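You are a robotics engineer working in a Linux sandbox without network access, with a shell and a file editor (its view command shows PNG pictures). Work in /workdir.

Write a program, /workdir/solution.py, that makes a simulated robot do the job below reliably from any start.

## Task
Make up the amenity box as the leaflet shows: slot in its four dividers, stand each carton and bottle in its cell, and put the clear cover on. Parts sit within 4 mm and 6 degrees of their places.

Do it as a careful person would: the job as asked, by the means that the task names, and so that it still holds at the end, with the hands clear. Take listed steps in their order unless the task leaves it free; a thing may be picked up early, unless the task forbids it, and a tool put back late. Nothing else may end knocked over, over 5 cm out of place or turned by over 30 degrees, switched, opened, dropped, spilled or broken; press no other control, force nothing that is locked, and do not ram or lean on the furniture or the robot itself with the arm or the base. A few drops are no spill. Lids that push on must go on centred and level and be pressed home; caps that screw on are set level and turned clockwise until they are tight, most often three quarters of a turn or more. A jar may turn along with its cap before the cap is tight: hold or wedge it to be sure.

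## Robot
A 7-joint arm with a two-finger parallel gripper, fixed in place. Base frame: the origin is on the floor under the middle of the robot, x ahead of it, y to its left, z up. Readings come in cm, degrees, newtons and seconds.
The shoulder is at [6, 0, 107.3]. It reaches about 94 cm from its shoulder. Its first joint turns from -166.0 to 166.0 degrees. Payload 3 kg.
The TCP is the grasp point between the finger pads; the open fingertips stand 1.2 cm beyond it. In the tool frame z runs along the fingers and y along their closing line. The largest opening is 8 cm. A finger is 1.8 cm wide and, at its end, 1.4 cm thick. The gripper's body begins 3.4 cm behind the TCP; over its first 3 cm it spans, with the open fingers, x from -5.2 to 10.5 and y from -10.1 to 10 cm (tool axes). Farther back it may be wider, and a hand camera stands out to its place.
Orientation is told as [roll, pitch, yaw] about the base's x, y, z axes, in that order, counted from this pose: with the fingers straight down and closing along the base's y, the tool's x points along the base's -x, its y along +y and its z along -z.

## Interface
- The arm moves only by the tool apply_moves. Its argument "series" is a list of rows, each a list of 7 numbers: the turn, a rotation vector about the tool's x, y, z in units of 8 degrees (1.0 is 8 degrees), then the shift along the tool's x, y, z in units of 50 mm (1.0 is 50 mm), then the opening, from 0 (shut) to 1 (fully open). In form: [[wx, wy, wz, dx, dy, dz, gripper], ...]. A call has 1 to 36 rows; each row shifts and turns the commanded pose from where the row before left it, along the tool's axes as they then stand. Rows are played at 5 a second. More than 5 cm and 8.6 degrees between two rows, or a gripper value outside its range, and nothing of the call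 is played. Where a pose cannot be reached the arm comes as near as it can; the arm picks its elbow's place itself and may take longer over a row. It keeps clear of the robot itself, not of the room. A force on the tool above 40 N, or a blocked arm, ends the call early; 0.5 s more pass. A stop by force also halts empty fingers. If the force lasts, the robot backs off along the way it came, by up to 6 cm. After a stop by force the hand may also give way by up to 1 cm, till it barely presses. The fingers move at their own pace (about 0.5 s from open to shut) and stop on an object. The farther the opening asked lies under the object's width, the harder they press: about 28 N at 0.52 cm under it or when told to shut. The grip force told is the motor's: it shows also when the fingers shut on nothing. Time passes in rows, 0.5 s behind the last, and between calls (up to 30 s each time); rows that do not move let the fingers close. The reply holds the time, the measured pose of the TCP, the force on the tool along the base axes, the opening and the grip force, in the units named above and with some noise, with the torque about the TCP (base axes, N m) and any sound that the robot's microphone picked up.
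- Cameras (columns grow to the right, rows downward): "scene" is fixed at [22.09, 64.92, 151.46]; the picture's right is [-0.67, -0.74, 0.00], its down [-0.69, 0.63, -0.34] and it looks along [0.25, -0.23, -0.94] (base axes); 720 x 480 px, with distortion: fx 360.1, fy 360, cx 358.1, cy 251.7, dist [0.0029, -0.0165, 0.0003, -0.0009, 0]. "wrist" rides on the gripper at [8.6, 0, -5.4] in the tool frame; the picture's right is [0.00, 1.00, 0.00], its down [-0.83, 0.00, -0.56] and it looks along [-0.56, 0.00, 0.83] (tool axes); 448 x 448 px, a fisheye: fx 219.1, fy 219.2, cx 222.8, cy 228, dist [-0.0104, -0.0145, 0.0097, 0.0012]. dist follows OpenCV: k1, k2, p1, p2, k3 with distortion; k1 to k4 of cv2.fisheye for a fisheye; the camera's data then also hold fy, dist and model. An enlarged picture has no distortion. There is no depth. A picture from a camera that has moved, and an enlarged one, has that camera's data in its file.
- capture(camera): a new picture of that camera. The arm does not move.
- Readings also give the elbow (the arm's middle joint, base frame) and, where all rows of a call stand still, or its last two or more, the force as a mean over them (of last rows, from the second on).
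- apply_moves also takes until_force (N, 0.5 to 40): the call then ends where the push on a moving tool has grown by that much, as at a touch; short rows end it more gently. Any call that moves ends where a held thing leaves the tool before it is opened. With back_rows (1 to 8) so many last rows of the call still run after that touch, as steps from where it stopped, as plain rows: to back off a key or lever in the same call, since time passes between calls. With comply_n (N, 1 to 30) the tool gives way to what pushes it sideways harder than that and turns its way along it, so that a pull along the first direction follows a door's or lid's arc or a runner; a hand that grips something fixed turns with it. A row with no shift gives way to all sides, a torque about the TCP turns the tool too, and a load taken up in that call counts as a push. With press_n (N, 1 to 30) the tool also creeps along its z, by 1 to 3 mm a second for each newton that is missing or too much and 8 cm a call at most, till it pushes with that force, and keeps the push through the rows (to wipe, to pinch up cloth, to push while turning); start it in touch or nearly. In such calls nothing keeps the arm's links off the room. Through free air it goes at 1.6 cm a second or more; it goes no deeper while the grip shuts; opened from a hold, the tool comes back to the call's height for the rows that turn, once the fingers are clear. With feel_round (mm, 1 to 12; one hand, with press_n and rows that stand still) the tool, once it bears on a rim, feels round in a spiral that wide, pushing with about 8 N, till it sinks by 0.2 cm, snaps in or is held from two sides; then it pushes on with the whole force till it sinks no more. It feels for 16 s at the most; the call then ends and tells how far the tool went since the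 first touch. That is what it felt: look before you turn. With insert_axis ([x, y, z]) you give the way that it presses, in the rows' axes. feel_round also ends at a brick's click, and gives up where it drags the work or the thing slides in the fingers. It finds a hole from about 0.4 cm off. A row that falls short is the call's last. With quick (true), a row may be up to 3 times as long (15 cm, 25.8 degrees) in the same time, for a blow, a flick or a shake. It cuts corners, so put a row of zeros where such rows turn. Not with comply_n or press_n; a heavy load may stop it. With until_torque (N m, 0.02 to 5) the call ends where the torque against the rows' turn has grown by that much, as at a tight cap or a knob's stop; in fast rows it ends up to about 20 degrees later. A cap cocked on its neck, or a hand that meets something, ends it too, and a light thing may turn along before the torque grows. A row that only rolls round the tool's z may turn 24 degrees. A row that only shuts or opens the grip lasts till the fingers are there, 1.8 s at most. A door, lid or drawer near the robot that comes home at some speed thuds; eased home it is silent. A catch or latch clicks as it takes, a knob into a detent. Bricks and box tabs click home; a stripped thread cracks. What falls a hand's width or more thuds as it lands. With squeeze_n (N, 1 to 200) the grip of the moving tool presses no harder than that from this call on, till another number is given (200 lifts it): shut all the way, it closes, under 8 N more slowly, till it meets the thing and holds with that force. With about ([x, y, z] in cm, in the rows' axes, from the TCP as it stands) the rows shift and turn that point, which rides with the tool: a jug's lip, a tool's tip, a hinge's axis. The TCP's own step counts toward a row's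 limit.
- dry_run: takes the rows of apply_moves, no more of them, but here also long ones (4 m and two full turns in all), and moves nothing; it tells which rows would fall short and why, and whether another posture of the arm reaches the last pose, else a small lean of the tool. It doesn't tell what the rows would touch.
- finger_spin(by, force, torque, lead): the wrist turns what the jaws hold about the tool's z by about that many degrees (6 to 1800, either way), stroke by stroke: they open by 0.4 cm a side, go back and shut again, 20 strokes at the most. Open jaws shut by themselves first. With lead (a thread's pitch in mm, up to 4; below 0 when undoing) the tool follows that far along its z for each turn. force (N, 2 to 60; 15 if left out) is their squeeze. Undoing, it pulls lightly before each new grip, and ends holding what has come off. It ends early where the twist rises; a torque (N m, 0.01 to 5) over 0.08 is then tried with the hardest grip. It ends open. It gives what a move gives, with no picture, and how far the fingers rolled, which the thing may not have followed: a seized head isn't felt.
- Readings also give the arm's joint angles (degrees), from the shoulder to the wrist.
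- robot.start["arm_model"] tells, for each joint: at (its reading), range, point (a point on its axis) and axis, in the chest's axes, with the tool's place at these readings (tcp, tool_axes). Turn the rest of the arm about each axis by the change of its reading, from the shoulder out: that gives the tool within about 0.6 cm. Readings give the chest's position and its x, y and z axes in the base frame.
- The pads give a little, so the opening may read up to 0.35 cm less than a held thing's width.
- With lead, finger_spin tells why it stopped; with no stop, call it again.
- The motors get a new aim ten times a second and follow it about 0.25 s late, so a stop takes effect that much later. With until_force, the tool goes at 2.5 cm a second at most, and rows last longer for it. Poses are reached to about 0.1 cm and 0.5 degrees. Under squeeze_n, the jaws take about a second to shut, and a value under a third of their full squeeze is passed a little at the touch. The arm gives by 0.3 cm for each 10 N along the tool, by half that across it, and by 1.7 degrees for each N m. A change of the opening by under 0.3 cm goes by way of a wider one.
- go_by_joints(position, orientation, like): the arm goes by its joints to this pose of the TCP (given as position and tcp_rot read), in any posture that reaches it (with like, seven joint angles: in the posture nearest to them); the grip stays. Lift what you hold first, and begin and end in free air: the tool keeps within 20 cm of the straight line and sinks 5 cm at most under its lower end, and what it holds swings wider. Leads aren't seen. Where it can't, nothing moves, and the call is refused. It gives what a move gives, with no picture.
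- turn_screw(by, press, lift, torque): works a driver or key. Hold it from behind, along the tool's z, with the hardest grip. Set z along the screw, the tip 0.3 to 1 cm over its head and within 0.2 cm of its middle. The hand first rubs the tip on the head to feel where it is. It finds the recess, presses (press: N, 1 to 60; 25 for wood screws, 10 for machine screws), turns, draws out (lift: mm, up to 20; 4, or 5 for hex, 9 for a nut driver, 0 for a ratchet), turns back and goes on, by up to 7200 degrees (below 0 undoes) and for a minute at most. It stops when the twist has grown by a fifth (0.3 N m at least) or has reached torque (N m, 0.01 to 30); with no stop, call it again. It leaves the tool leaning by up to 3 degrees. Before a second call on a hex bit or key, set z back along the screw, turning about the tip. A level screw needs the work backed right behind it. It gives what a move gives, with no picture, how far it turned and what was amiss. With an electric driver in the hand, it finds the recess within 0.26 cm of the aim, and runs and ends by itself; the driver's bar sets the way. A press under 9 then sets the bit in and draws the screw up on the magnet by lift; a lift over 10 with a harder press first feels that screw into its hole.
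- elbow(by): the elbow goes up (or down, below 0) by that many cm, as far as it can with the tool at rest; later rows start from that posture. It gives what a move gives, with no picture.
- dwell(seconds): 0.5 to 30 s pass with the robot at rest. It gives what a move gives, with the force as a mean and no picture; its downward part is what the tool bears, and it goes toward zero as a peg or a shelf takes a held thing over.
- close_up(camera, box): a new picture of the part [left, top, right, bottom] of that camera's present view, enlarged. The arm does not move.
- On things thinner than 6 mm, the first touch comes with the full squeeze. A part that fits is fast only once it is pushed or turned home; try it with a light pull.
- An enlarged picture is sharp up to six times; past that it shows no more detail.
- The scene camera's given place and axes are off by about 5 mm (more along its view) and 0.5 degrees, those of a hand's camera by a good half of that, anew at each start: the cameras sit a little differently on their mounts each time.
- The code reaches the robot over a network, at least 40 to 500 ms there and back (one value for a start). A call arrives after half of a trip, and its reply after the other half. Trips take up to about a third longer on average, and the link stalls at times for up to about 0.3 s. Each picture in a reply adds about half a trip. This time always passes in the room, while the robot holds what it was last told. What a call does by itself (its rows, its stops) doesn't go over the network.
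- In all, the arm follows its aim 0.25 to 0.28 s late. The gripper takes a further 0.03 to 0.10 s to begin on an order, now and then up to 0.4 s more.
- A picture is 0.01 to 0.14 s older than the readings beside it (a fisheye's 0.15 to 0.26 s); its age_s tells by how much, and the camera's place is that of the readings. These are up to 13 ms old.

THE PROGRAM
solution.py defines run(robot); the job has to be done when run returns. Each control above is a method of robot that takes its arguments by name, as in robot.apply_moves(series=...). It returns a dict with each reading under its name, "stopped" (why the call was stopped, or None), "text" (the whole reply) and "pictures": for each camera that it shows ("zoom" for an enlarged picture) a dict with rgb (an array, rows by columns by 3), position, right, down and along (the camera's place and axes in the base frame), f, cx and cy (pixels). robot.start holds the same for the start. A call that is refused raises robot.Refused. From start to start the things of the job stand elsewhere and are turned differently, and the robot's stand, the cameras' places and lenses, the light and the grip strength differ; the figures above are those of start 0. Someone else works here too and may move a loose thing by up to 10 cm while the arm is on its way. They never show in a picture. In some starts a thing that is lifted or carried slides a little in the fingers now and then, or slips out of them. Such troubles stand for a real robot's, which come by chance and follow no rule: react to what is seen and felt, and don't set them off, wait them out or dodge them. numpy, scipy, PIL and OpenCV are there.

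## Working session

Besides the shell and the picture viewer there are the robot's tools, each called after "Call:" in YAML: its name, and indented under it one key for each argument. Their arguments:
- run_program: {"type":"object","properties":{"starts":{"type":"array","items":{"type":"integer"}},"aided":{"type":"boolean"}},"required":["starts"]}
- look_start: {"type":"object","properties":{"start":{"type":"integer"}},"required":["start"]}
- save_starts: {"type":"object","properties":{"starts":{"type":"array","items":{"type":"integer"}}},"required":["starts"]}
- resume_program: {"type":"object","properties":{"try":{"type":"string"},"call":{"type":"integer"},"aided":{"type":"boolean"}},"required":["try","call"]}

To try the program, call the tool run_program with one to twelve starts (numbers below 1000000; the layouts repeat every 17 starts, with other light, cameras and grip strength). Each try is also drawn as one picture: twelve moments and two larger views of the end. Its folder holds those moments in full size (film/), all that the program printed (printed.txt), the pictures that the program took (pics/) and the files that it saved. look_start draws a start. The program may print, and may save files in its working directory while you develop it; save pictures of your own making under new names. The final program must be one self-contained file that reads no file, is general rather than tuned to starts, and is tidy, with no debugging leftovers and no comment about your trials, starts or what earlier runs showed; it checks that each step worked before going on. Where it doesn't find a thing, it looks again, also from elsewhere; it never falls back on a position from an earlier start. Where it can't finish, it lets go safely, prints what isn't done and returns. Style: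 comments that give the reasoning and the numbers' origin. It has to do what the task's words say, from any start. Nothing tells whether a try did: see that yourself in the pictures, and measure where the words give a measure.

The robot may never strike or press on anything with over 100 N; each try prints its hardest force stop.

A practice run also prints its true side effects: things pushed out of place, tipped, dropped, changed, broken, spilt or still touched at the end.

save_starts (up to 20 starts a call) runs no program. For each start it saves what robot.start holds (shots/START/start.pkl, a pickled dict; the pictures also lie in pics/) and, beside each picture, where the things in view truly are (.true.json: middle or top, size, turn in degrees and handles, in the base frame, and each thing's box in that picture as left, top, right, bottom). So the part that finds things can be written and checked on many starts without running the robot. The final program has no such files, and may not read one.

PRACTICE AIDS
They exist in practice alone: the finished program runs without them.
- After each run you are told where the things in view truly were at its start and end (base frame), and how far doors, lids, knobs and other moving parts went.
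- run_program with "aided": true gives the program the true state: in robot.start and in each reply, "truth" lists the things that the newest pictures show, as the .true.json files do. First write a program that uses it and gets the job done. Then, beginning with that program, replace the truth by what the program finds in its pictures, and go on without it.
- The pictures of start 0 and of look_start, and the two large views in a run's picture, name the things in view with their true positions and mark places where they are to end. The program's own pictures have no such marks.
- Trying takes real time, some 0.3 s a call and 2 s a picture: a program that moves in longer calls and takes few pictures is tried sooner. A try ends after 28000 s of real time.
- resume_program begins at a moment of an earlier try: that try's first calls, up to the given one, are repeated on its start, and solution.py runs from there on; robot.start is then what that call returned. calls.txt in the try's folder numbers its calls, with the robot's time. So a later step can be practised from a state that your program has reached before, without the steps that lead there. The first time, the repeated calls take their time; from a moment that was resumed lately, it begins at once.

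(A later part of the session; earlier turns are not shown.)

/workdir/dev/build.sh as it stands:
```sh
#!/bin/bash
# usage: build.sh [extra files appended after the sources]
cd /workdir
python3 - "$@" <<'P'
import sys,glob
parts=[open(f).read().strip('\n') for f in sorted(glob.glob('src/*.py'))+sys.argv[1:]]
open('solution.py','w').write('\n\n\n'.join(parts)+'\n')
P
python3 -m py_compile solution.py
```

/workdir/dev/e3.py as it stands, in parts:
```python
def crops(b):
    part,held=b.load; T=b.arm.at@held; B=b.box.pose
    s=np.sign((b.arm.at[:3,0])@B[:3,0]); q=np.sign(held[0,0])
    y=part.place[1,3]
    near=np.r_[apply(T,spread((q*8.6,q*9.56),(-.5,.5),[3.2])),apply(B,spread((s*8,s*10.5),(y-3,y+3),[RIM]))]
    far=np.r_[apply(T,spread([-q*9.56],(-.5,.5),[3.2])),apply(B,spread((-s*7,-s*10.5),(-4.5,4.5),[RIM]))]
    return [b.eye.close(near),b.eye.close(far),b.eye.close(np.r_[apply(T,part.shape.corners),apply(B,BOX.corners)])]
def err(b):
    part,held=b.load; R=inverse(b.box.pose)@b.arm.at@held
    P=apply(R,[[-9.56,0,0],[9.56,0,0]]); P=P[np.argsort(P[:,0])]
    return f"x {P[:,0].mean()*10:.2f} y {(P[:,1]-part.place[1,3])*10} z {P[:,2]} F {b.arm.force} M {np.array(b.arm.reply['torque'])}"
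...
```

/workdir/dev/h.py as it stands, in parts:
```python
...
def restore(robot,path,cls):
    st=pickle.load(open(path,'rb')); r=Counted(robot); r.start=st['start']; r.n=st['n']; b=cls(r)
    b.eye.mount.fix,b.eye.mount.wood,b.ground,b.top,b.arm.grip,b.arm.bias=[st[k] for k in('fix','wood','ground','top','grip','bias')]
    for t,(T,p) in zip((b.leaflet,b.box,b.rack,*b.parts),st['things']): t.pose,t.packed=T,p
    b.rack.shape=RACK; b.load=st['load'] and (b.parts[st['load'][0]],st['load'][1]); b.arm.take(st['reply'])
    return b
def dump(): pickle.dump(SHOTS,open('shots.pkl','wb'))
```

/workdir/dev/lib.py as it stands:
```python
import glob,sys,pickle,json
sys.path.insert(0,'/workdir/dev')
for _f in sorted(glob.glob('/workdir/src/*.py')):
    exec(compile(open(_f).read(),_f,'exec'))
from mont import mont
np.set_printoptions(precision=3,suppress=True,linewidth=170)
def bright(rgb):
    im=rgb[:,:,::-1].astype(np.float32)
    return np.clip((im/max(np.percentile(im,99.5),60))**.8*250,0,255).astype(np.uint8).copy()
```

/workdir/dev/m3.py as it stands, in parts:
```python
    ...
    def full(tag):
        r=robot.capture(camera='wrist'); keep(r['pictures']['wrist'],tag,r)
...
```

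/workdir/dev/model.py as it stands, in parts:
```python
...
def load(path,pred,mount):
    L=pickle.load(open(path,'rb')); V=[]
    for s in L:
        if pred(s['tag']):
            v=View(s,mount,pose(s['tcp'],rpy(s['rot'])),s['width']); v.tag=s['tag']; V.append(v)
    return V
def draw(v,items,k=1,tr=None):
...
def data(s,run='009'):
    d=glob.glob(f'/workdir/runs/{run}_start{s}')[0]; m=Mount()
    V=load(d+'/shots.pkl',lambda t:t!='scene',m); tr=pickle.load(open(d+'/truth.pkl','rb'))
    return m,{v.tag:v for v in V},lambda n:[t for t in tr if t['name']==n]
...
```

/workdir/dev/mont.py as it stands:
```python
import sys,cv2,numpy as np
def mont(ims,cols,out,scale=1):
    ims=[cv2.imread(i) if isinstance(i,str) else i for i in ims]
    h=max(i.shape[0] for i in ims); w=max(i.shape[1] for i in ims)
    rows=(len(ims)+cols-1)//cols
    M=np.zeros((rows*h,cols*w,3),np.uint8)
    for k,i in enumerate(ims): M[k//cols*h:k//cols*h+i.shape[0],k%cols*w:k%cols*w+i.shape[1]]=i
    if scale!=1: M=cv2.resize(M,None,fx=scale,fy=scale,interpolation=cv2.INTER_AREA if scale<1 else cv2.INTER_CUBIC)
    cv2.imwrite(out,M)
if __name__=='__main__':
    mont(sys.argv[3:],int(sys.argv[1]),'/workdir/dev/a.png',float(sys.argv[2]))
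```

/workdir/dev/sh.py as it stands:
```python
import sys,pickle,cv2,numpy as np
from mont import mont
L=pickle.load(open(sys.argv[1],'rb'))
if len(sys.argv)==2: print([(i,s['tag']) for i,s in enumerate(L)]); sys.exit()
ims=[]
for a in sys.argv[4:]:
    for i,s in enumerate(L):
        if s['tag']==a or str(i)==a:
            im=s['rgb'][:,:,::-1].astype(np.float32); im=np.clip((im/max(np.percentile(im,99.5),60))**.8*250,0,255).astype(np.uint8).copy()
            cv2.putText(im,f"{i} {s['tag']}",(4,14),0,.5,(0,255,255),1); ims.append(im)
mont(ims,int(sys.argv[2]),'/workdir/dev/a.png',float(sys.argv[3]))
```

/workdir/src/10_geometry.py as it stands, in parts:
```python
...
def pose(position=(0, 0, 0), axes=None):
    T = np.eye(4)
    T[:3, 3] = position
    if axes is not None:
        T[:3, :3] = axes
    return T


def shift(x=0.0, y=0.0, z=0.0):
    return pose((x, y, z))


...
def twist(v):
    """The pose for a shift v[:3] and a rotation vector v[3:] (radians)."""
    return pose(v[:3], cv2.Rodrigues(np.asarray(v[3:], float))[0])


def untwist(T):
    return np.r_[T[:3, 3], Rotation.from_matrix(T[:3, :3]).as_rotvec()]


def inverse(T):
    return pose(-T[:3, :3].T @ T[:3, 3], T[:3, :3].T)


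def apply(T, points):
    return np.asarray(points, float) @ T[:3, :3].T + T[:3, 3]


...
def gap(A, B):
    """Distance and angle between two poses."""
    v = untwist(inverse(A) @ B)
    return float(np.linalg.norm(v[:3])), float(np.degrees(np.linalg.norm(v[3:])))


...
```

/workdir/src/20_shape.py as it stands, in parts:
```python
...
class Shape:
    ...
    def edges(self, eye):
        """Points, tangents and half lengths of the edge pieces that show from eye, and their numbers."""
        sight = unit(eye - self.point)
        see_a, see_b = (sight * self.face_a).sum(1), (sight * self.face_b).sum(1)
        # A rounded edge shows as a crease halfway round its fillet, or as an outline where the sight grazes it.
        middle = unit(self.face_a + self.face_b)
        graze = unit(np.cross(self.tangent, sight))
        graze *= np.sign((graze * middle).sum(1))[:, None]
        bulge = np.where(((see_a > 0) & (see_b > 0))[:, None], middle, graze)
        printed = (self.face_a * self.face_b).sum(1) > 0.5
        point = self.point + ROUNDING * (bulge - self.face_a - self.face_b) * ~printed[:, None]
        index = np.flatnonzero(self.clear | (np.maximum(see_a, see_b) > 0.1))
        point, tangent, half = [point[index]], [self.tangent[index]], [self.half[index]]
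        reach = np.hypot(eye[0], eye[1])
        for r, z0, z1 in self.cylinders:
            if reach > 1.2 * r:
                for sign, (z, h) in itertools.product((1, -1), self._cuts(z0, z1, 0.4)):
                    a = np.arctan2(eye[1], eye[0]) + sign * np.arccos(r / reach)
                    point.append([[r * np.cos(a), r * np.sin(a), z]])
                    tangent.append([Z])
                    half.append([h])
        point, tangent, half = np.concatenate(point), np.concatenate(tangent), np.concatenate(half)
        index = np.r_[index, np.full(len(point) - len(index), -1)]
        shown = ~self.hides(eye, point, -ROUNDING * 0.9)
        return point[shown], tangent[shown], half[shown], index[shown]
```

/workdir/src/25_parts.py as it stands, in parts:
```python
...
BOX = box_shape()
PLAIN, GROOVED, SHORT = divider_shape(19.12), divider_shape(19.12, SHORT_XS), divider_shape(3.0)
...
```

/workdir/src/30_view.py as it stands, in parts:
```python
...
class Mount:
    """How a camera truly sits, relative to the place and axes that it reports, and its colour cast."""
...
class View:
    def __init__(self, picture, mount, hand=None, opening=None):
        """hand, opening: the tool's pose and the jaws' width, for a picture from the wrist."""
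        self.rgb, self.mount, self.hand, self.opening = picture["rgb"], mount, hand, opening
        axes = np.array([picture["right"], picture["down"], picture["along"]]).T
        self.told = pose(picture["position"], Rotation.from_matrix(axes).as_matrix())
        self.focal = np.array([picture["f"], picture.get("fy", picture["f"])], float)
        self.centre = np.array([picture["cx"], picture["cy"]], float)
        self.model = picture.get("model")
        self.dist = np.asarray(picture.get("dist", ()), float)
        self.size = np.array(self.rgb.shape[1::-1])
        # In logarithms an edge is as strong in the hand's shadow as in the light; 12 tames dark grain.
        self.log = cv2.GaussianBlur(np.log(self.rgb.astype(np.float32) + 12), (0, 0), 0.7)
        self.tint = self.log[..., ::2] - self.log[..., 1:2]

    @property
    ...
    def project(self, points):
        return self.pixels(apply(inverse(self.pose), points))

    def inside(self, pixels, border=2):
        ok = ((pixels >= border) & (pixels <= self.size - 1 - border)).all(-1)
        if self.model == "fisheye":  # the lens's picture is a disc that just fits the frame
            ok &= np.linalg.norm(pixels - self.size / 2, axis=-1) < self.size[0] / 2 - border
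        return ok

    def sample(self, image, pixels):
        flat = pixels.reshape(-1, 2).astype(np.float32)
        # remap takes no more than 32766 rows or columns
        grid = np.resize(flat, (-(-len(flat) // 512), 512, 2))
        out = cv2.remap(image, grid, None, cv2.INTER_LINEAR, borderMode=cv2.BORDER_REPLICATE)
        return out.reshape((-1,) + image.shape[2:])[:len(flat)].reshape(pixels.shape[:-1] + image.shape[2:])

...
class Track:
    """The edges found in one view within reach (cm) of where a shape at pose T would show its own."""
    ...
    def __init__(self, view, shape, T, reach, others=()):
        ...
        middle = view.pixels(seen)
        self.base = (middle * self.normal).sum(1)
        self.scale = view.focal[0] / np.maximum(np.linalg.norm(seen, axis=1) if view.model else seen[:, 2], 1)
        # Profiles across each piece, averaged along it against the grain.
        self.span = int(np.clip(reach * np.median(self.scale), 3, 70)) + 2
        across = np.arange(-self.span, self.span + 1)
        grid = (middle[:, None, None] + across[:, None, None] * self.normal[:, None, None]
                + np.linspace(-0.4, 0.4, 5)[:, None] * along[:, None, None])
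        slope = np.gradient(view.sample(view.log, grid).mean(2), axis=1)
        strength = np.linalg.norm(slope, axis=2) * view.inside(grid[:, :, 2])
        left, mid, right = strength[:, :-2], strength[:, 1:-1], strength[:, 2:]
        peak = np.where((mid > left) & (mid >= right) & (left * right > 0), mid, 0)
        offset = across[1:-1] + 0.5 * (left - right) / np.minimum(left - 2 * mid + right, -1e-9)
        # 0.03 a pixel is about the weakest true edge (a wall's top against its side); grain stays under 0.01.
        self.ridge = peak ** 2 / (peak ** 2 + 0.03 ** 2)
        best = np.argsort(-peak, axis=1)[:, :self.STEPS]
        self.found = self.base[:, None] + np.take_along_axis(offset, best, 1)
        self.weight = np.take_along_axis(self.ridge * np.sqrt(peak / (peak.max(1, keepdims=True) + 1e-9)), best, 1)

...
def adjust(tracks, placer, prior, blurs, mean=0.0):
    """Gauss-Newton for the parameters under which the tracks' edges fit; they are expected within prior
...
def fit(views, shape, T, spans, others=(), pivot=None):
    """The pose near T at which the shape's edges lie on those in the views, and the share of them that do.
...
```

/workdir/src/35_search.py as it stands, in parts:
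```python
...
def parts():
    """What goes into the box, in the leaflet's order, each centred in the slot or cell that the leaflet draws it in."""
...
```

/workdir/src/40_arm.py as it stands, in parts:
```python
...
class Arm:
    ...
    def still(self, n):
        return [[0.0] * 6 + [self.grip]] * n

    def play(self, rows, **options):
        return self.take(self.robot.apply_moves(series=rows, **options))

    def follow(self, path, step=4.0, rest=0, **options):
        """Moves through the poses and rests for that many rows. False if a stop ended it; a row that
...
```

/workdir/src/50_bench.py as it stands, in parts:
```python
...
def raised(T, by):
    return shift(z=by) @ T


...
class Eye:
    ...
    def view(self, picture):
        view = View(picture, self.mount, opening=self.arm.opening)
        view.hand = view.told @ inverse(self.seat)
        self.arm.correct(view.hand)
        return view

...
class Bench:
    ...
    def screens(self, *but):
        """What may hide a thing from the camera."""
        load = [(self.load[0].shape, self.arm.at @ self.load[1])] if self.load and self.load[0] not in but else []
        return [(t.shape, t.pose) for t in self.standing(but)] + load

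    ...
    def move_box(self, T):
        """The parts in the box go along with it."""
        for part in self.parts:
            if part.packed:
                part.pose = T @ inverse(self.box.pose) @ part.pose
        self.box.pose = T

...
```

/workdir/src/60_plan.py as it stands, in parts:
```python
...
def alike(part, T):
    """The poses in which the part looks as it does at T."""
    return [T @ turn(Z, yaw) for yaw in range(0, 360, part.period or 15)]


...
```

Call:
resume_program:
  try: "runs/011_start44"
  call: 48

```text
start 44: the program ran to its end; ended at 146 s after 26 calls; force stops 0; side effects: amenity plain is still touched; picture: runs/013_start44/film.png
truly, at the start (base frame, cm): amenity box middle [57.3, 53.5, 81.7], turned -33.0 degrees; plain long divider middle [39.7, 69.8, 82.2], turned 43.0 degrees; grooved long divider middle [42.2, 67.2, 82.2], turned 43.0 degrees; short divider middle [40.8, 61.3, 82.2], turned 43.0 degrees; short divider middle [48.1, 68.1, 82.2], turned 43.0 degrees; dental kit carton middle [66.8, 42.1, 82.0], turned 45.0 degrees; dental kit carton middle [70.7, 38.0, 82.0], turned 49.0 degrees; shower cap carton middle [45.3, 46.2, 82.3], turned -57.0 degrees; sewing kit carton middle [73.5, 24.3, 82.3], turned 23.0 degrees; lotion bottle middle [80.4, 21.9, 82.9], turned 45.0 degrees; lotion bottle middle [76.8, 34.9, 82.9], turned -22.0 degrees; clear cover middle [29.5, 75.2, 84.4], turned -149.0 degrees
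truly, at the end (base frame, cm): amenity box middle [57.3, 53.4, 81.7], turned -33.0 degrees; plain long divider middle [58.2, 54.9, 84.3], turned 147.0 degrees; grooved long divider middle [42.2, 67.2, 82.2], turned 43.0 degrees; short divider middle [40.8, 61.3, 82.2], turned 43.0 degrees; short divider middle [48.1, 68.1, 82.2], turned 43.0 degrees; dental kit carton middle [66.8, 42.1, 82.0], turned 45.0 degrees; dental kit carton middle [70.7, 38.0, 82.0], turned 49.0 degrees; shower cap carton middle [45.3, 46.2, 82.3], turned -57.0 degrees; sewing kit carton middle [73.5, 24.3, 82.3], turned 23.0 degrees; lotion bottle middle [80.4, 21.9, 82.9], turned 45.0 degrees; lotion bottle middle [76.8, 34.9, 82.9], turned -22.0 degrees; clear cover middle [29.5, 75.2, 84.4], turned -149.0 degrees; leaflet middle [72.8, 64.6, 94.3], turned -46.0 degrees; divider rack middle [42.1, 67.3, 80.8], turned -47.0 degrees; top amenity cupboard drawer middle [74.5, 32.1, 63.0], slid to 0.0 (shut 0.0, open 30.8)
truly, parts that move: top amenity cupboard drawer slides from 0 (shut) to 308 (open) mm: 0 at the start, 0 to 0 on the way, 0 at the end; left amenity cupboard door turns from 0 (shut) to 108 (open) degrees: 0 at the start, 0 to 0 on the way, 0 at the end
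[[-1.   -0.   -0.    1.45]
 [-0.    1.    0.    0.08]
 [ 0.    0.   -1.    3.39]
 [ 0.    0.    0.    1.  ]]
['stopped', 'text', 'clock', 'position', 'tcp_rot', 'contact_force', 'mean force', 'torque', 'gripper_width', 'gripper_force', 'joint angles', 'elbow', "joints allow a turn about the tool's z of", 'chest position', 'chest axes', 'pictures']
x 0.18 y [0.53 0.49] z [3.97 4.06] F [ 0.04 -0.13 -0.52] M [0.01 0.02 0.02]
  held 0.82 [-0.02 -0.22 -0.    0.    0.   -0.3 ] box 0.75 [-0.03  0.09  0.13]
x 0.15 y [0.34 0.86] z [3.94 4.03] F [ 0.04 -0.13 -0.52] M [0.01 0.02 0.02]
x -0.00 y [0.21 0.74] z [3.99 3.94] F [-0.02 -0.21 -0.36] M [-0.01  0.    0.01]
x -0.09 y [ 0.87 -0.27] z [4.06 4.01] F [-0.17  0.14 -0.24] M [0.01 0.   0.  ]
x -0.68 y [-0.43  0.08] z [4.02 4.  ] F [-0.16 -0.25 -0.06] M [0.01 0.02 0.02]
x -0.20 y [-1.56 -1.36] z [3.98 3.93] F [-0.35 -0.28 -0.06] M [ 0.01 -0.04  0.  ]
  held 0.82 [-0. -0. -0.  0.  0. -0.] box 0.76 [0.2  0.07 0.02]
x -0.14 y [-1.43 -0.91] z [4.02 3.97] F [-0.35 -0.28 -0.06] M [ 0.01 -0.04  0.  ]
x 0.29 y [ 1.01 -0.14] z [3.99 4.07] F [-0.2   0.04 -0.32] M [ 0.03 -0.01  0.02]
x 0.15 y [0.33 0.84] z [3.98 4.06] F [-0.02 -0.27 -0.21] M [ 0.04  0.   -0.01]
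x -0.00 y [0.21 0.72] z [4.02 3.97] F [ 0.03 -0.14 -0.17] M [0.02 0.01 0.  ]
x -0.47 y [ 0.14 -1.02] z [4.04 3.89] F [ 0.03  0.15 -0.42] M [ 0.   -0.02 -0.03]
[state lined at call 63]
2.85 x 0.31 y [0.22 1.06] z [3.83 3.88] F [ 0.19  0.19 -0.55] M [-0.01 -0.02 -0.01]
2.7 x -0.48 y [-0.41  0.43] z [3.75 3.8 ] F [-0.06 -0.02 -0.3 ] M [ 0.01 -0.04  0.01]
2.55 x -0.42 y [ 0.22 -0.61] z [3.52 3.57] F [-0.05  0.25 -0.2 ] M [-0.01  0.02  0.04]
2.4 x 0.24 y [0.86 0.04] z [3.48 3.39] F [ 0.27  0.02 -0.24] M [-0.02  0.03  0.01]
2.25 x 0.54 y [-0.29 -0.11] z [3.26 3.24] F [ 0.51  0.75 -0.33] M [0.01 0.01 0.04]
2.1 x -0.27 y [0.61 0.79] z [3.06 3.04] F [-0.16  0.13 -0.32] M [0.   0.03 0.02]
1.95 x -0.51 y [-0.49 -0.31] z [3.02 3.  ] F [ 1.16  1.02 -0.2 ] M [0.02 0.02 0.04]
1.8 x 0.41 y [-0.46 -0.29] z [2.66 2.78] F [ 0.6   0.52 -0.09] M [ 0.02 -0.01  0.01]
```

```bash
cd /workdir/dev; python3 sh.py ../runs/013_start44/shots.pkl 3 0.85 0 1 2 6 7 8
```

```text
(no output)
```

View /workdir/dev/a.png

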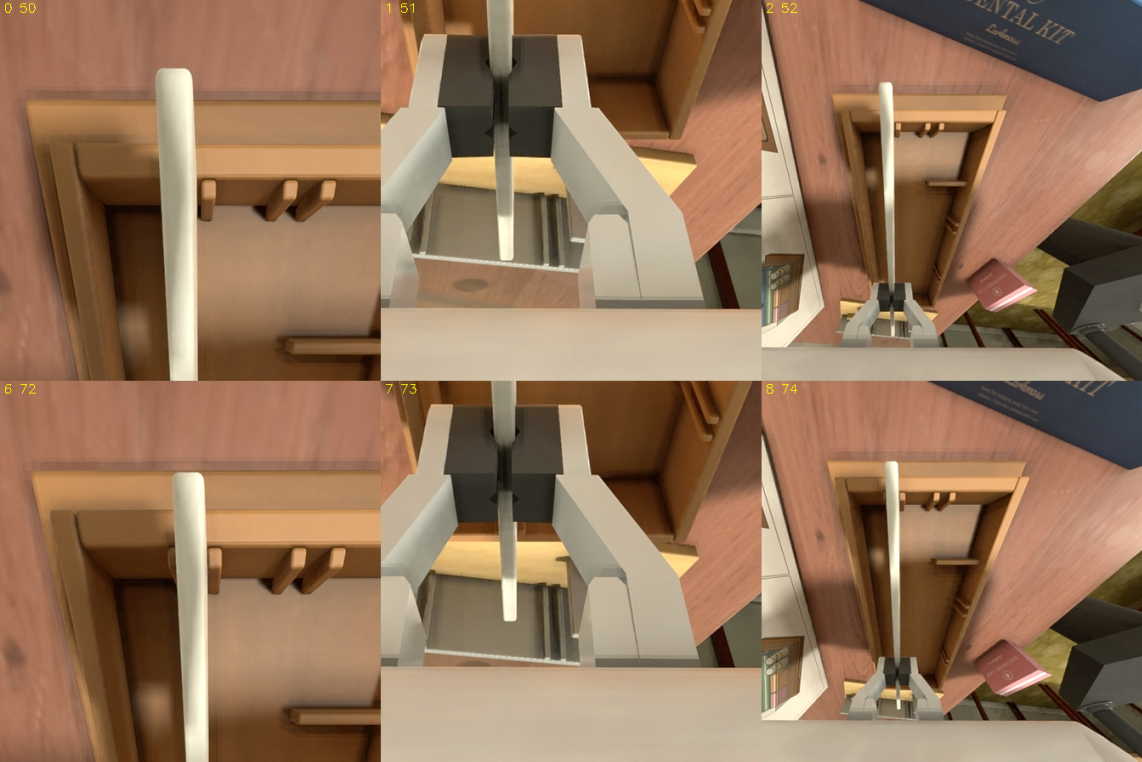

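```bash
cd /workdir; python3 - <<'E'
s=open('dev/e3.py').read()
open('dev/u.py','w').write(s[:s.index('def run')])
E
cat > dev/e4.py <<'E'
def run(robot):
    b=restore(robot,'/workdir/runs/013_start44/state_lined.pkl',Packer); arm=b.arm
    try:
        p=b.parts[0]
        tgt=lambda h:min((raised(T,h)@inverse(b.load[1]) for T in alike(p,b.box.pose@p.place)),key=lambda G:gap(G,arm.at)[1])
        def dz(d,n): return [[0,0,0,0,0,d/n/5,0]]*n
        print('still')
        for i in range(5): arm.play(arm.still(3)); print(err(b)[:50],np.array(arm.reply['joint angles']))
        for n in (20,8):
            print('repeat',n)
            for i in range(6):
                arm.play(dz(-2,3)+arm.still(1)+dz(2,n)); print(err(b)[:50],np.array(arm.reply['joint angles']))
        print('steps')
        arm.play(dz(-4,4))
        for i in range(8): arm.play(dz(.5,4)); print(err(b)[:50],np.array(arm.reply['joint angles']))
    finally: dump()
E
dev/build.sh dev/h.py dev/u.py dev/e4.py
```

```text
(no output)
```

Call:
resume_program:
  try: "runs/013_start44"
  call: 63

```text
start 44: the program ran to its end; ended at 204 s after 26 calls; force stops 0; side effects: amenity plain is still touched; picture: runs/014_start44/film.png
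truly, at the start (base frame, cm): amenity box middle [57.3, 53.5, 81.7], turned -33.0 degrees; plain long divider middle [39.7, 69.8, 82.2], turned 43.0 degrees; grooved long divider middle [42.2, 67.2, 82.2], turned 43.0 degrees; short divider middle [40.8, 61.3, 82.2], turned 43.0 degrees; short divider middle [48.1, 68.1, 82.2], turned 43.0 degrees; dental kit carton middle [66.8, 42.1, 82.0], turned 45.0 degrees; dental kit carton middle [70.7, 38.0, 82.0], turned 49.0 degrees; shower cap carton middle [45.3, 46.2, 82.3], turned -57.0 degrees; sewing kit carton middle [73.5, 24.3, 82.3], turned 23.0 degrees; lotion bottle middle [80.4, 21.9, 82.9], turned 45.0 degrees; lotion bottle middle [76.8, 34.9, 82.9], turned -22.0 degrees; clear cover middle [29.5, 75.2, 84.4], turned -149.0 degrees
truly, at the end (base frame, cm): amenity box middle [57.3, 53.5, 81.7], turned -33.0 degrees; plain long divider middle [58.2, 54.9, 85.8], turned 147.0 degrees; grooved long divider middle [42.2, 67.2, 82.2], turned 43.0 degrees; short divider middle [40.8, 61.3, 82.2], turned 43.0 degrees; short divider middle [48.1, 68.1, 82.2], turned 43.0 degrees; dental kit carton middle [66.8, 42.1, 82.0], turned 45.0 degrees; dental kit carton middle [70.7, 38.0, 82.0], turned 49.0 degrees; shower cap carton middle [45.3, 46.2, 82.3], turned -57.0 degrees; sewing kit carton middle [73.5, 24.3, 82.3], turned 23.0 degrees; lotion bottle middle [80.4, 21.9, 82.9], turned 45.0 degrees; lotion bottle middle [76.8, 34.9, 82.9], turned -22.0 degrees; clear cover middle [29.5, 75.2, 84.4], turned -149.0 degrees; leaflet middle [72.8, 64.6, 94.3], turned -46.0 degrees; divider rack middle [42.1, 67.3, 80.8], turned -47.0 degrees; top amenity cupboard drawer middle [74.5, 32.1, 63.0], slid to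 0.0 (shut 0.0, open 30.8)
truly, parts that move: top amenity cupboard drawer slides from 0 (shut) to 308 (open) mm: 0 at the start, 0 to 0 on the way, 0 at the end
still
x -0.16 y [ 0.71 -0.11] z [4.07 3.89] F [ 0.18  0. [ 26.4  56.1  32.4  69.1 -29.1  63.  -86.4]
x -0.10 y [ 0.71 -0.11] z [4.06 3.91] F [-0.08 -0. [ 26.4  56.1  32.4  69.1 -29.1  63.  -86.4]
x -0.10 y [ 0.71 -0.11] z [4.06 3.91] F [ 0.16  0. [ 26.4  56.1  32.4  69.1 -29.1  63.  -86.4]
x -0.16 y [ 0.71 -0.11] z [4.07 3.89] F [ 0.19 -0. [ 26.4  56.1  32.4  69.1 -29.1  63.  -86.4]
x -0.10 y [ 0.71 -0.11] z [4.06 3.91] F [-0.02 -0. [ 26.4  56.1  32.4  69.1 -29.1  63.  -86.4]
repeat 20
x -0.44 y [ 0.56 -0.6 ] z [4.06 3.88] F [-0.1  0.3 [ 26.4  56.   32.3  69.3 -29.   62.9 -86.4]
x -1.21 y [0.95 0.13] z [4.14 3.99] F [-1.4  0.4 - [ 26.6  56.   32.1  69.1 -28.8  63.  -86.5]
x -0.15 y [ 0.8  -0.03] z [4.07 3.92] F [-0.4  0.5 [ 26.7  56.   32.   69.  -28.7  63.  -86.6]
x -0.71 y [ 0.56 -0.27] z [4.15 4.  ] F [ 0.2  0.5 [ 26.7  55.9  31.9  69.2 -28.6  62.9 -86.6]
x -0.57 y [ 0.53 -0.3 ] z [4.12 3.97] F [ 0.1 -0.5 [ 26.8  55.8  31.8  69.2 -28.5  62.8 -86.7]
x -0.35 y [0.83 0.  ] z [4.16 3.98] F [ 0.7  0.  - [ 26.9  55.8  31.6  69.  -28.4  62.9 -86.8]
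repeat 8
x -1.23 y [ 0.82 -0.01] z [4.08 4.03] F [-0.7 -0.6 [ 27.   55.4  31.4  69.7 -28.5  62.3 -86.4]
x -0.50 y [ 0.81 -0.02] z [4.06 4.01] F [0.3 0.1 0 [ 26.   56.1  33.1  69.5 -30.2  62.8 -85.8]
x -0.61 y [1.34 0.51] z [4.08 4.03] F [-0.4  0.  - [ 26.1  56.2  33.   69.3 -30.1  62.8 -85.9]
x -1.31 y [ 0.41 -0.42] z [4.07 4.02] F [-0.7 -0.1 [ 26.1  55.9  32.9  69.7 -29.9  62.6 -85.9]
x -1.28 y [0.91 0.08] z [4.1  4.05] F [ 0.9 -0.2 - [ 26.3  55.9  32.7  69.5 -29.8  62.7 -85.9]
x -1.56 y [0.97 0.14] z [4.07 4.02] F [ 0.2 -1.    [ 26.4  55.9  32.6  69.6 -29.7  62.6 -86. ]
steps
x -0.56 y [ 0.54 -0.29] z [7.61 7.56] F [ 0.5  0.  [ 25.9  53.1  33.4  69.3 -28.5  65.6 -86.5]
x -0.59 y [ 0.76 -0.07] z [7.17 7.12] F [ 0.   0.1 [ 26.   53.5  33.3  69.2 -28.6  65.2 -86.5]
x -0.49 y [ 0.23 -0.6 ] z [6.67 6.62] F [-0.9 -0.8 [ 26.   53.7  33.1  69.4 -28.7  64.8 -86.4]
x -0.25 y [0.97 0.15] z [6.19 6.14] F [ 0.2 -0.1   [ 26.1  54.2  33.   69.3 -28.8  64.4 -86.4]
x -0.25 y [0.97 0.15] z [5.73 5.68] F [ 0.4 -0.5 - [ 26.2  54.6  32.8  69.3 -29.   64.  -86.4]
x -0.65 y [ 0.48 -0.35] z [5.29 5.24] F [ 0.2 -0.3 [ 26.2  54.8  32.7  69.6 -29.1  63.6 -86.2]
x -0.76 y [ 0.65 -0.18] z [4.72 4.67] F [-0.5  0.6 [ 26.3  55.2  32.5  69.6 -29.2  63.1 -86.2]
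x -0.08 y [-0.22 -1.05] z [4.23 4.18] F [-0.2  0.2 [ 26.3  55.5  32.4  69.9 -29.4  62.5 -86.2]
```

```bash
cd /workdir; cat >> dev/u.py <<'E'
def remeasure(b,quiet=False):
    p=b.load[0]; V=crops(b); held=b.load[1]; H=V[0].hand
    T,share=fit(V[:2],p.shape,H@held,(0.3,0.15,0,0,3,1),[],H); b.load=p,inverse(H)@T
    B,bs=fit(V,BOX,b.box.pose,(0.5,0.5,0,0,0,2),b.screens(b.box))
    s=f"held {(untwist(b.load[1]@inverse(held))*[10,10,10,57.3,57.3,57.3])[[0,1,4,5]]} box {untwist(inverse(b.box.pose)@B)[[0,1,5]]*[10,10,57.3]}"; b.move_box(B)
    return s
E
cat > dev/e5.py <<'E'
def run(robot):
    b=restore(robot,'/workdir/runs/013_start44/state_lined.pkl',Packer); arm=b.arm
    try:
        p=b.parts[0]
        tgt=lambda h,o=np.eye(4):min((raised(T,h)@inverse(b.load[1]) for T in alike(p,b.box.pose@p.place@o)),key=lambda G:gap(G,arm.at)[1])
        for dx,dy in [(0,0)]*4+[(0,.08),(0,-.08),(0,.12),(0,-.12),(0,.17),(0,-.17),(.08,0),(-.08,0),(.13,0),(-.13,0),(.18,0),(-.18,0)]:
            o=shift(dx,dy,0)
            arm.follow([tgt(2.6,o)],step=.15,rest=0); e0=err(b)
            ok=arm.follow([tgt(1.6,o)],step=.08,until_force=4); e1=err(b)
            arm.follow([tgt(3.4)],step=.5,rest=2)
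            print(dx,dy,e0[:e0.index('z')],'->',ok,e1,remeasure(b))
    finally: dump()
E
dev/build.sh dev/h.py dev/u.py dev/e5.py
```

```text
(no output)
```

Call:
resume_program:
  try: "runs/013_start44"
  call: 63

```text
start 44: the program ran to its end; ended at 273 s after 96 calls; force stops 0; side effects: amenity plain is still touched; picture: runs/015_start44/film.png
truly, at the start (base frame, cm): amenity box middle [57.3, 53.5, 81.7], turned -33.0 degrees; plain long divider middle [39.7, 69.8, 82.2], turned 43.0 degrees; grooved long divider middle [42.2, 67.2, 82.2], turned 43.0 degrees; short divider middle [40.8, 61.3, 82.2], turned 43.0 degrees; short divider middle [48.1, 68.1, 82.2], turned 43.0 degrees; dental kit carton middle [66.8, 42.1, 82.0], turned 45.0 degrees; dental kit carton middle [70.7, 38.0, 82.0], turned 49.0 degrees; shower cap carton middle [45.3, 46.2, 82.3], turned -57.0 degrees; sewing kit carton middle [73.5, 24.3, 82.3], turned 23.0 degrees; lotion bottle middle [80.4, 21.9, 82.9], turned 45.0 degrees; lotion bottle middle [76.8, 34.9, 82.9], turned -22.0 degrees; clear cover middle [29.5, 75.2, 84.4], turned -149.0 degrees
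truly, at the end (base frame, cm): amenity box middle [57.3, 53.2, 81.7], turned -33.0 degrees; plain long divider middle [58.2, 54.7, 85.8], turned 148.0 degrees; grooved long divider middle [42.2, 67.2, 82.2], turned 43.0 degrees; short divider middle [40.8, 61.3, 82.2], turned 43.0 degrees; short divider middle [48.1, 68.1, 82.2], turned 43.0 degrees; dental kit carton middle [66.8, 42.1, 82.0], turned 45.0 degrees; dental kit carton middle [70.7, 38.0, 82.0], turned 49.0 degrees; shower cap carton middle [45.3, 46.2, 82.3], turned -57.0 degrees; sewing kit carton middle [73.5, 24.3, 82.3], turned 23.0 degrees; lotion bottle middle [80.4, 21.9, 82.9], turned 45.0 degrees; lotion bottle middle [76.8, 34.9, 82.9], turned -22.0 degrees; clear cover middle [29.5, 75.2, 84.4], turned -149.0 degrees; leaflet middle [72.8, 64.6, 94.3], turned -46.0 degrees; divider rack middle [42.1, 67.3, 80.8], turned -47.0 degrees; top amenity cupboard drawer middle [74.5, 32.1, 63.0], slid to 0.0 (shut 0.0, open 30.8)
truly, parts that move: top amenity cupboard drawer slides from 0 (shut) to 308 (open) mm: 0 at the start, 0 to 0 on the way, 0 at the end
] z [2.47 2.51] F [ 0.5 -0.3 -0.5] M [ 0.   -0.03 -0.09] held [-0.37  0.09  0.52  0.04] box [-0.15  0.07  0.03]
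0 0 x 0.26 y [-0.07 -0.12]  -> True x -0.66 y [-0.17 -0.55] z [2.44 2.42] F [ 1.4  0.7 -0.3] M [-0.02  0.    0.03] held [-0.41 -0.06  0.57  0.09] box [ 0.13 -0.13 -0.  ]
0 0 x -0.12 y [-0.29 -0.6 ]  -> True x -0.94 y [-1.17 -0.5 ] z [2.58 2.55] F [ 2.3  1.1 -0.2] M [ 0.06 -0.03  0.  ] held [-0.49  0.17 -1.04 -0.05] box [-0.08 -0.79  0.21]
0 0.08 x -0.05 y [1.09 1.47]  -> True x -1.54 y [ 0.44 -0.49] z [2.46 2.26] F [ 0.6  0.3 -0.3] M [0.   0.01 0.01] held [ 0.18 -0.02  1.13 -0.02] box [ 0.12  0.01 -0.07]
0 -0.08 x -0.17 y [-0.87  0.44]  -> True x -0.76 y [-0.07 -0.16] z [2.61 2.53] F [0.8 1.4 0. ] M [ 0.04 -0.05 -0.01] held [-0.21  0.04  0.31  0.  ] box [-0.01 -0.4   0.05]
0 0.12 x -0.29 y [0.96 0.25]  -> False x 0.12 y [0.72 0.35] z [3.21 3.13] F [ 0.   0.7 -0.3] M [ 0.01 -0.01 -0.02] held [ 0.02 -0.04 -0.03  0.02] box [ 0.44  0.31 -0.03]
0 -0.12 x -0.48 y [-0.75 -0.78]  -> True x 0.09 y [-0.32 -0.92] z [2.5 2.4] F [-1.7  2.   0.5] M [0.02 0.05 0.02] held [-0.05  0.    0.1  -0.  ] box [ 1.36 -1.   -0.03]
0 0.17 x -0.72 y [1.56 1.5 ]  -> False x -0.77 y [1.22 1.48] z [3.35 3.13] F [ 0.1 -0.6 -0.6] M [ 0.03  0.06 -0.04] held [ 0.04  0.04 -0.09  0.02] box [0.14 0.81 0.34]
0 -0.17 x 0.28 y [-1.94 -2.44]  -> False x 0.20 y [-1.75 -2.89] z [3.54 3.7 ] F [-0.2 -0.6  1.6] M [-0.07 -0.13 -0.02] held [ 0.   -0.04  0.72 -0.02] box [ 0.23 -0.14 -0.02]
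0.08 0 x 1.38 y [0.11 1.08]  -> False x 0.94 y [0.74 0.74] z [3.42 3.71] F [-0.2  1.3  2. ] M [-0.05 -0.17 -0.02] held [-0.05 -0.01  0.68  0.03] box [ 0.03 -0.01 -0.01]
-0.08 0 x -0.88 y [-0.61 -0.55]  -> True x -0.65 y [0.41 0.25] z [2.61 2.72] F [ 0.  -0.3  0. ] M [-0.03 -0.03 -0.05] held [-0.04 -0.01  0.05  0.02] box [-0.15  0.23 -0.  ]
0.13 0 x 1.92 y [0.19 0.24]  -> True x 0.70 y [1.56 0.85] z [2.68 2.77] F [-0.8  0.1  4.1] M [-0.28 -0.38 -0.07] held [ 1.57 -0.03  2.44 -0.37] box [ 0.19 -0.31 -0.  ]
-0.13 0 x -0.52 y [-0.6   0.03]  -> True x -1.01 y [-0.35  0.18] z [2.72 2.63] F [2.6 0.  1.1] M [ 0.06 -0.03  0.01] held [-0.7   0.01  1.04  0.14] box [-0.43 -0.04  0.04]
0.18 0 x 2.71 y [-1.46 -1.32]  -> False x 1.77 y [0.23 0.21] z [3.22 3.4 ] F [-0.3  0.4  3. ] M [-0.11 -0.17  0.  ] held [-0.17  0.04  0.26  0.04] box [-0.09 -0.23 -0.  ]
-0.18 0 x -2.97 y [0.71 0.5 ]  -> False x -2.43 y [1.36 1.15] z [3.63 3.56] F [-0.7  0.1  0.8] M [ 0.11  0.11 -0.05] held [-1.05 -0.03  1.67  0.19] box [ 0.11 -0.05 -0.  ]
```

```bash
cd /workdir/dev; cat > shots.py <<'E'
from lib import *
def shots(run):
    L=pickle.load(open(f'/workdir/runs/{run}/shots.pkl','rb')); out={}
    for s in L:
        m=Mount(); m.fix=s['fix']; m.wood=s['wood']; v=View(s,m,s['hand'],s['width']); v.tag=s['tag']; out[int(s['tag'])]=v
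    return out
def state(run,tag): return pickle.load(open(f'/workdir/runs/{run}/state_{tag}.pkl','rb'))
from model import draw
U=np.array([10,10,10,57.3,57.3,57.3])
E
cat > t16.py <<'E'
from shots import *
S=shots('013_start44'); held=state('011_start44','picked')['load'][1]
for ids in ((50,51),(57,58),(52,),(59,)):
    V=[S[i] for i in ids]; H=V[0].hand
    T,share=fit(V,PLAIN,H@held,(1,.1,1,1,8,1),[],H); print(ids,round(share,2),untwist(inverse(H)@T@inverse(held))*U)
E
python3 t16.py
cd ..; cp src/30_view.py /tmp/30_old.py; python3 - <<'E'
s=open('src/30_view.py').read()
s=s.replace('''        # In logarithms an edge is as strong in the hand's shadow as in the light; 12 tames dark grain.
        self.log = cv2.GaussianBlur(np.log(self.rgb.astype(np.float32) + 12), (0, 0), 0.7)
        self.tint = self.log[..., ::2] - self.log[..., 1:2]
''','''        self.smooth = cv2.GaussianBlur(self.rgb.astype(np.float32) + 12, (0, 0), 0.7)  # 12 tames dark grain in ratios
        self.tint = np.log(self.smooth[..., ::2] / self.smooth[..., 1:2])
''')
s=s.replace('''        slope = np.gradient(view.sample(view.log, grid).mean(2), axis=1)
        strength = np.linalg.norm(slope, axis=2) * view.inside(grid[:, :, 2])
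        left, mid, right = strength[:, :-2], strength[:, 1:-1], strength[:, 2:]
        peak = np.where((mid > left) & (mid >= right) & (left * right > 0), mid, 0)
''','''        profile = view.sample(view.smooth, grid).mean(2)
        slope = np.gradient(profile, axis=1)
        strength = np.linalg.norm(slope, axis=2) * view.inside(grid[:, :, 2])
        left, mid, right = strength[:, :-2], strength[:, 1:-1], strength[:, 2:]
        # An edge is placed by its slope, but weighed by the slope's ratio to the brightness, which shadows leave alone.
        contrast = np.linalg.norm(slope / profile, axis=2)[:, 1:-1]
        peak = np.where((mid > left) & (mid >= right) & (left * right > 0), contrast, 0)
''')
open('src/30_view.py','w').write(s)
E
cd dev; python3 t16.py
```

```text
(50, 51) 0.86 [-2.77   0.137 -5.096  0.     1.161 -0.198]
(57, 58) 0.86 [-2.631  0.126 -5.105 -0.001  0.952 -0.205]
(52,) 0.85 [-3.366  0.152 -7.661  0.     0.696 -0.178]
(59,) 0.83 [-3.239  0.211 -7.636 -0.003  0.538 -0.208]
(50, 51) 0.86 [-2.743  0.046 -3.397  0.022  2.015 -0.156]
(57, 58) 0.84 [-2.493  0.135 -5.096 -0.004  0.764 -0.219]
(52,) 0.8 [-3.856 -0.414  1.448  0.033  6.918  0.227]
(59,) 0.85 [-2.728  0.166 -6.536 -0.002  0.376 -0.219]
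```

```bash
cd /workdir/dev; cat > t17.py <<'E'
from shots import *
S=shots('013_start44'); held=state('011_start44','picked')['load'][1]; A=shots('011_start44')
V=[S[50],S[51]];H=V[0].hand
T,share=fit(V,PLAIN,H@held,(.3,.1,0,0,0,1),[],H)
ims=[draw(v,[(PLAIN,T)],3)[y:y+700,x:x+700] for v,x,y in zip(V,(300,100),(150,300))]
mont(ims,2,'a.png',.9)
for v,TT in ((V[0],T),(A[43],A[43].hand@inverse(H)@T)):
  for x in (-9,-8,-7,-6,-5,-4):
    ys=np.linspace(-.4,.4,161); P=apply(TT,np.c_[np.full(161,x),ys,np.full(161,3.13)]); pr=v.sample(v.smooth,v.project(P)).mean(1)
    g=np.gradient(pr); print(x,round(ys[g.argmax()],3),round(ys[g.argmin()],3),round(ys[g.argmin()]-ys[g.argmax()],3))
E
python3 t17.py; python3 -c "
import json;print([ (t['name'],t['size']) for t in json.load(open('/workdir/shots/0/pics/000_scene.true.json'))])" 2>&1 | cut -c1-900
```

```text
-9 -0.215 0.225 0.44
-8 -0.21 0.235 0.445
-7 -0.21 0.235 0.445
-6 -0.24 0.24 0.48
-5 -0.295 0.235 0.53
-4 -0.355 0.23 0.585
-9 0.28 -0.125 -0.405
-8 -0.125 0.28 0.405
-7 -0.125 0.27 0.395
-6 -0.135 0.265 0.4
-5 -0.14 0.245 0.385
-4 -0.14 0.26 0.4
Traceback (most recent call last):
  File "<string>", line 2, in <module>
    import json;print([ (t['name'],t['size']) for t in json.load(open('/workdir/shots/0/pics/000_scene.true.json'))])
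                         ~^^^^^^^^
TypeError: string indices must be integers, not 'str'
```

View /workdir/dev/a.png

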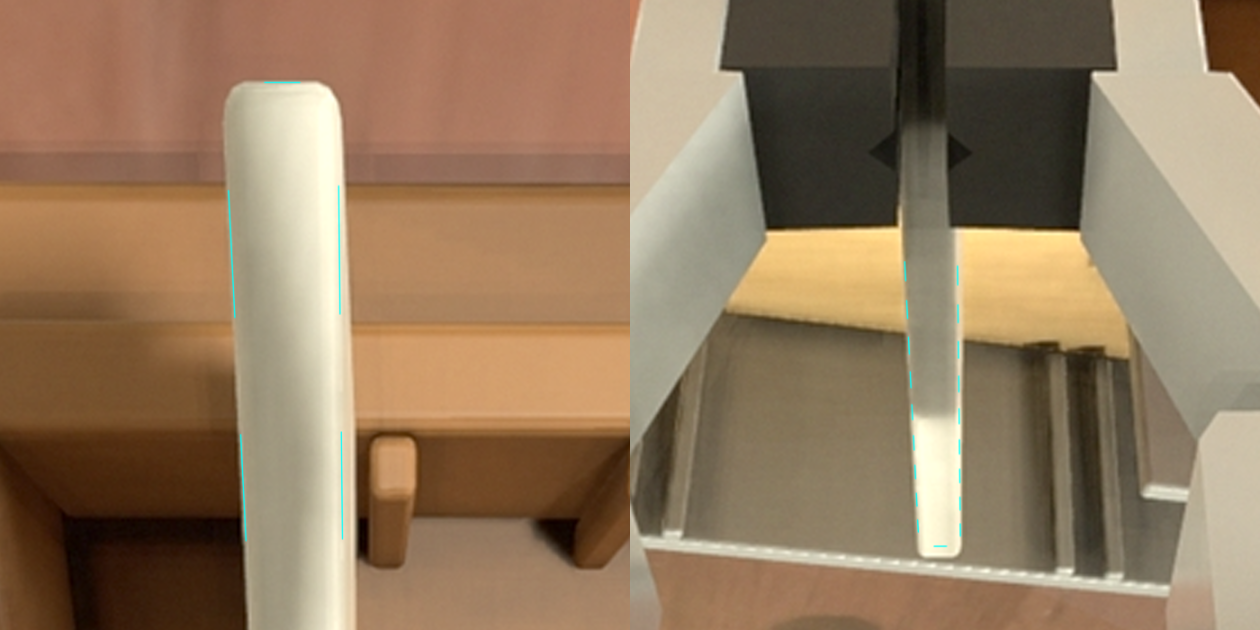

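```bash
cd /workdir; python3 - <<'E'
s=open('src/20_shape.py').read()
s=s.replace('''        index = np.flatnonzero(self.clear | (np.maximum(see_a, see_b) > 0.1))
''','''        # The crease before a face that is barely seen would be mistaken for the outline just behind it.
        faint = (np.minimum(see_a, see_b) > 0) & (np.minimum(see_a, see_b) < 0.1)
        index = np.flatnonzero(self.clear | ((np.maximum(see_a, see_b) > 0) & ~faint))
''')
open('src/20_shape.py','w').write(s)
E
cd dev; python3 t16.py; cat t13.py; cat > t18.py <<'E'
from model import *
import pickle
cal=pickle.load(open('cal010.pkl','rb'))
for s in (36,39,41,42,43,44,45,46):
    m,V,by=data(s,'010'); m.fix,T=cal[s]; views=[V[f'box{k}'] for k in range(5)]
    for reach, blurs in ((0.4, (0.1, 0.05)), (0.2, (0.04, 0.02)), (0.2, (0.02,))):
        x, sure = adjust([Track(v, BOX, T, reach) for v in views],lambda x: [inverse(v.pose @ twist(x[6:])) @ T @ twist(x[:6]) for v in views],[1, 1, 1, 0, 0, 0.05, 0.5, 0.5, 0.5, 0.01, 0.01, 0.01], blurs)
        T, m.fix = T @ twist(x[:6]), m.fix @ twist(x[6:])
    E=np.array([untwist(inverse(T)@fit([v],BOX,T,(.2,.2,.2,0,0,1))[0])[[0,1,2,5]]*[10,10,10,57] for v in views])
    print(s,round(T[2,3],3),round(sure.mean(),3),np.sqrt((E**2).mean(0)))
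E
python3 t18.py; cp ../src/30_view.py /tmp/30_new.py; cp /tmp/30_old.py ../src/30_view.py; echo old; python3 t18.py;python3 t16.py; cp /tmp/30_new.py ../src/30_view.py
```

```text
(50, 51) 0.87 [-0.66  -0.168 -1.535 -0.245  0.073 -0.31 ]
(57, 58) 0.83 [-0.424 -0.332  0.251 -0.339  0.646 -0.257]
(52,) 0.84 [-0.317 -0.871  5.326 -0.615  3.312 -0.058]
(59,) 0.86 [-0.265 -0.127 -3.603 -0.2   -1.397 -0.392]
from model import *
import time
S=[36,39,41,42,43,44,45,46,47,48,49,50]
cal=pickle.load(open('cal010.pkl','rb'))
NAMES={'box':'amenity box','rack':'divider rack','cover':'clear cover','shower cap':'shower cap carton','sewing kit':'sewing kit carton'}
def tname(n):
    return NAMES.get(n) or ('dental kit carton' if 'dental' in n else 'lotion bottle' if 'bottle' in n else 'short divider' if 'short' in n else n)
def err(th,by):
    if th.pose is None: return 'NONE'
    n=th.name; tr=[fr(t)@(shift(y=-7.25) if n=='leaflet' else turn(Z,90*(n=='rack'))) for t in by(tname(n))]
    R=min(tr,key=lambda R:gap(R,th.pose)[0]); d=apply(inverse(R),th.pose[:3,3]); dy=wrap(heading(th.pose[:3,0])-heading(R[:3,0]),360 if n=='rack' else 180)*(th.period>0)
    return f'{d[0]:.1f},{d[1]:.1f},{dy:.0f}'
class Fake:
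    def __init__(s): s.start=pickle.load(open('/workdir/shots/0/start.pkl','rb'))
if __name__=='__main__':
  for s in S[int(sys.argv[1]):int(sys.argv[2])]:
    m,V,by=data(s,'010'); t0=time.time(); b=Bench(Fake()); b.eye.mount=m
    wides=[V[f'survey{k}'] for k in range(5)]; closes=[V[f'surveyzoom{k}'] for k in range(5)]; m.balance(closes)
    m.fix,b.box.pose=cal[s]; plan=Plan(wides,b.box.pose[:3,3],55); b.outline_dresser(plan)
    ag={}; f0=b.find
    def f(th,*a):
        r=f0(th,*a); ag[th.name]=r[0]; return r
    b.find=f; b.sort_out(plan,closes)
    T,(l,d)=b.top; n=T[:3,1]
    print(s,round(time.time()-t0,1),f'top yaw {heading(n):.1f} {T[:3,3]@n-d:.1f}..{T[:3,3]@n+d:.1f} l {2*l:.0f}','; '.join(f'{t.name[:7]} {ag[t.name]:.2f} ({err(t,by)})' for t in b.standing() if t.name in ag))
36 79.869 0.764 [0.017 0.064 0.202 0.074]
39 79.948 0.767 [0.053 0.154 0.114 0.055]
41 79.954 0.78 [0.036 0.053 0.097 0.072]
42 79.919 0.768 [0.107 0.129 0.315 0.069]
43 79.906 0.771 [0.131 0.185 0.146 0.076]
44 79.963 0.769 [0.085 0.207 0.184 0.078]
45 79.945 0.759 [0.173 0.109 0.089 0.069]
46 79.971 0.779 [0.077 0.249 0.173 0.118]
old
36 79.863 0.77 [0.015 0.097 0.186 0.091]
39 79.932 0.772 [0.052 0.124 0.101 0.053]
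41 79.954 0.789 [0.047 0.045 0.101 0.066]
42 79.916 0.775 [0.096 0.138 0.33  0.069]
43 79.897 0.779 [0.128 0.199 0.172 0.077]
44 79.957 0.774 [0.079 0.211 0.184 0.084]
45 79.946 0.758 [0.162 0.098 0.078 0.062]
46 79.969 0.783 [0.082 0.243 0.171 0.115]
(50, 51) 0.87 [-0.732 -0.169 -1.947 -0.285 -0.02  -0.305]
(57, 58) 0.87 [-0.681 -0.19  -1.783 -0.243 -0.018 -0.296]
(52,) 0.87 [-0.823 -0.138 -4.912 -0.284 -1.286 -0.366]
(59,) 0.87 [-0.833 -0.125 -4.298 -0.287 -0.987 -0.361]
```

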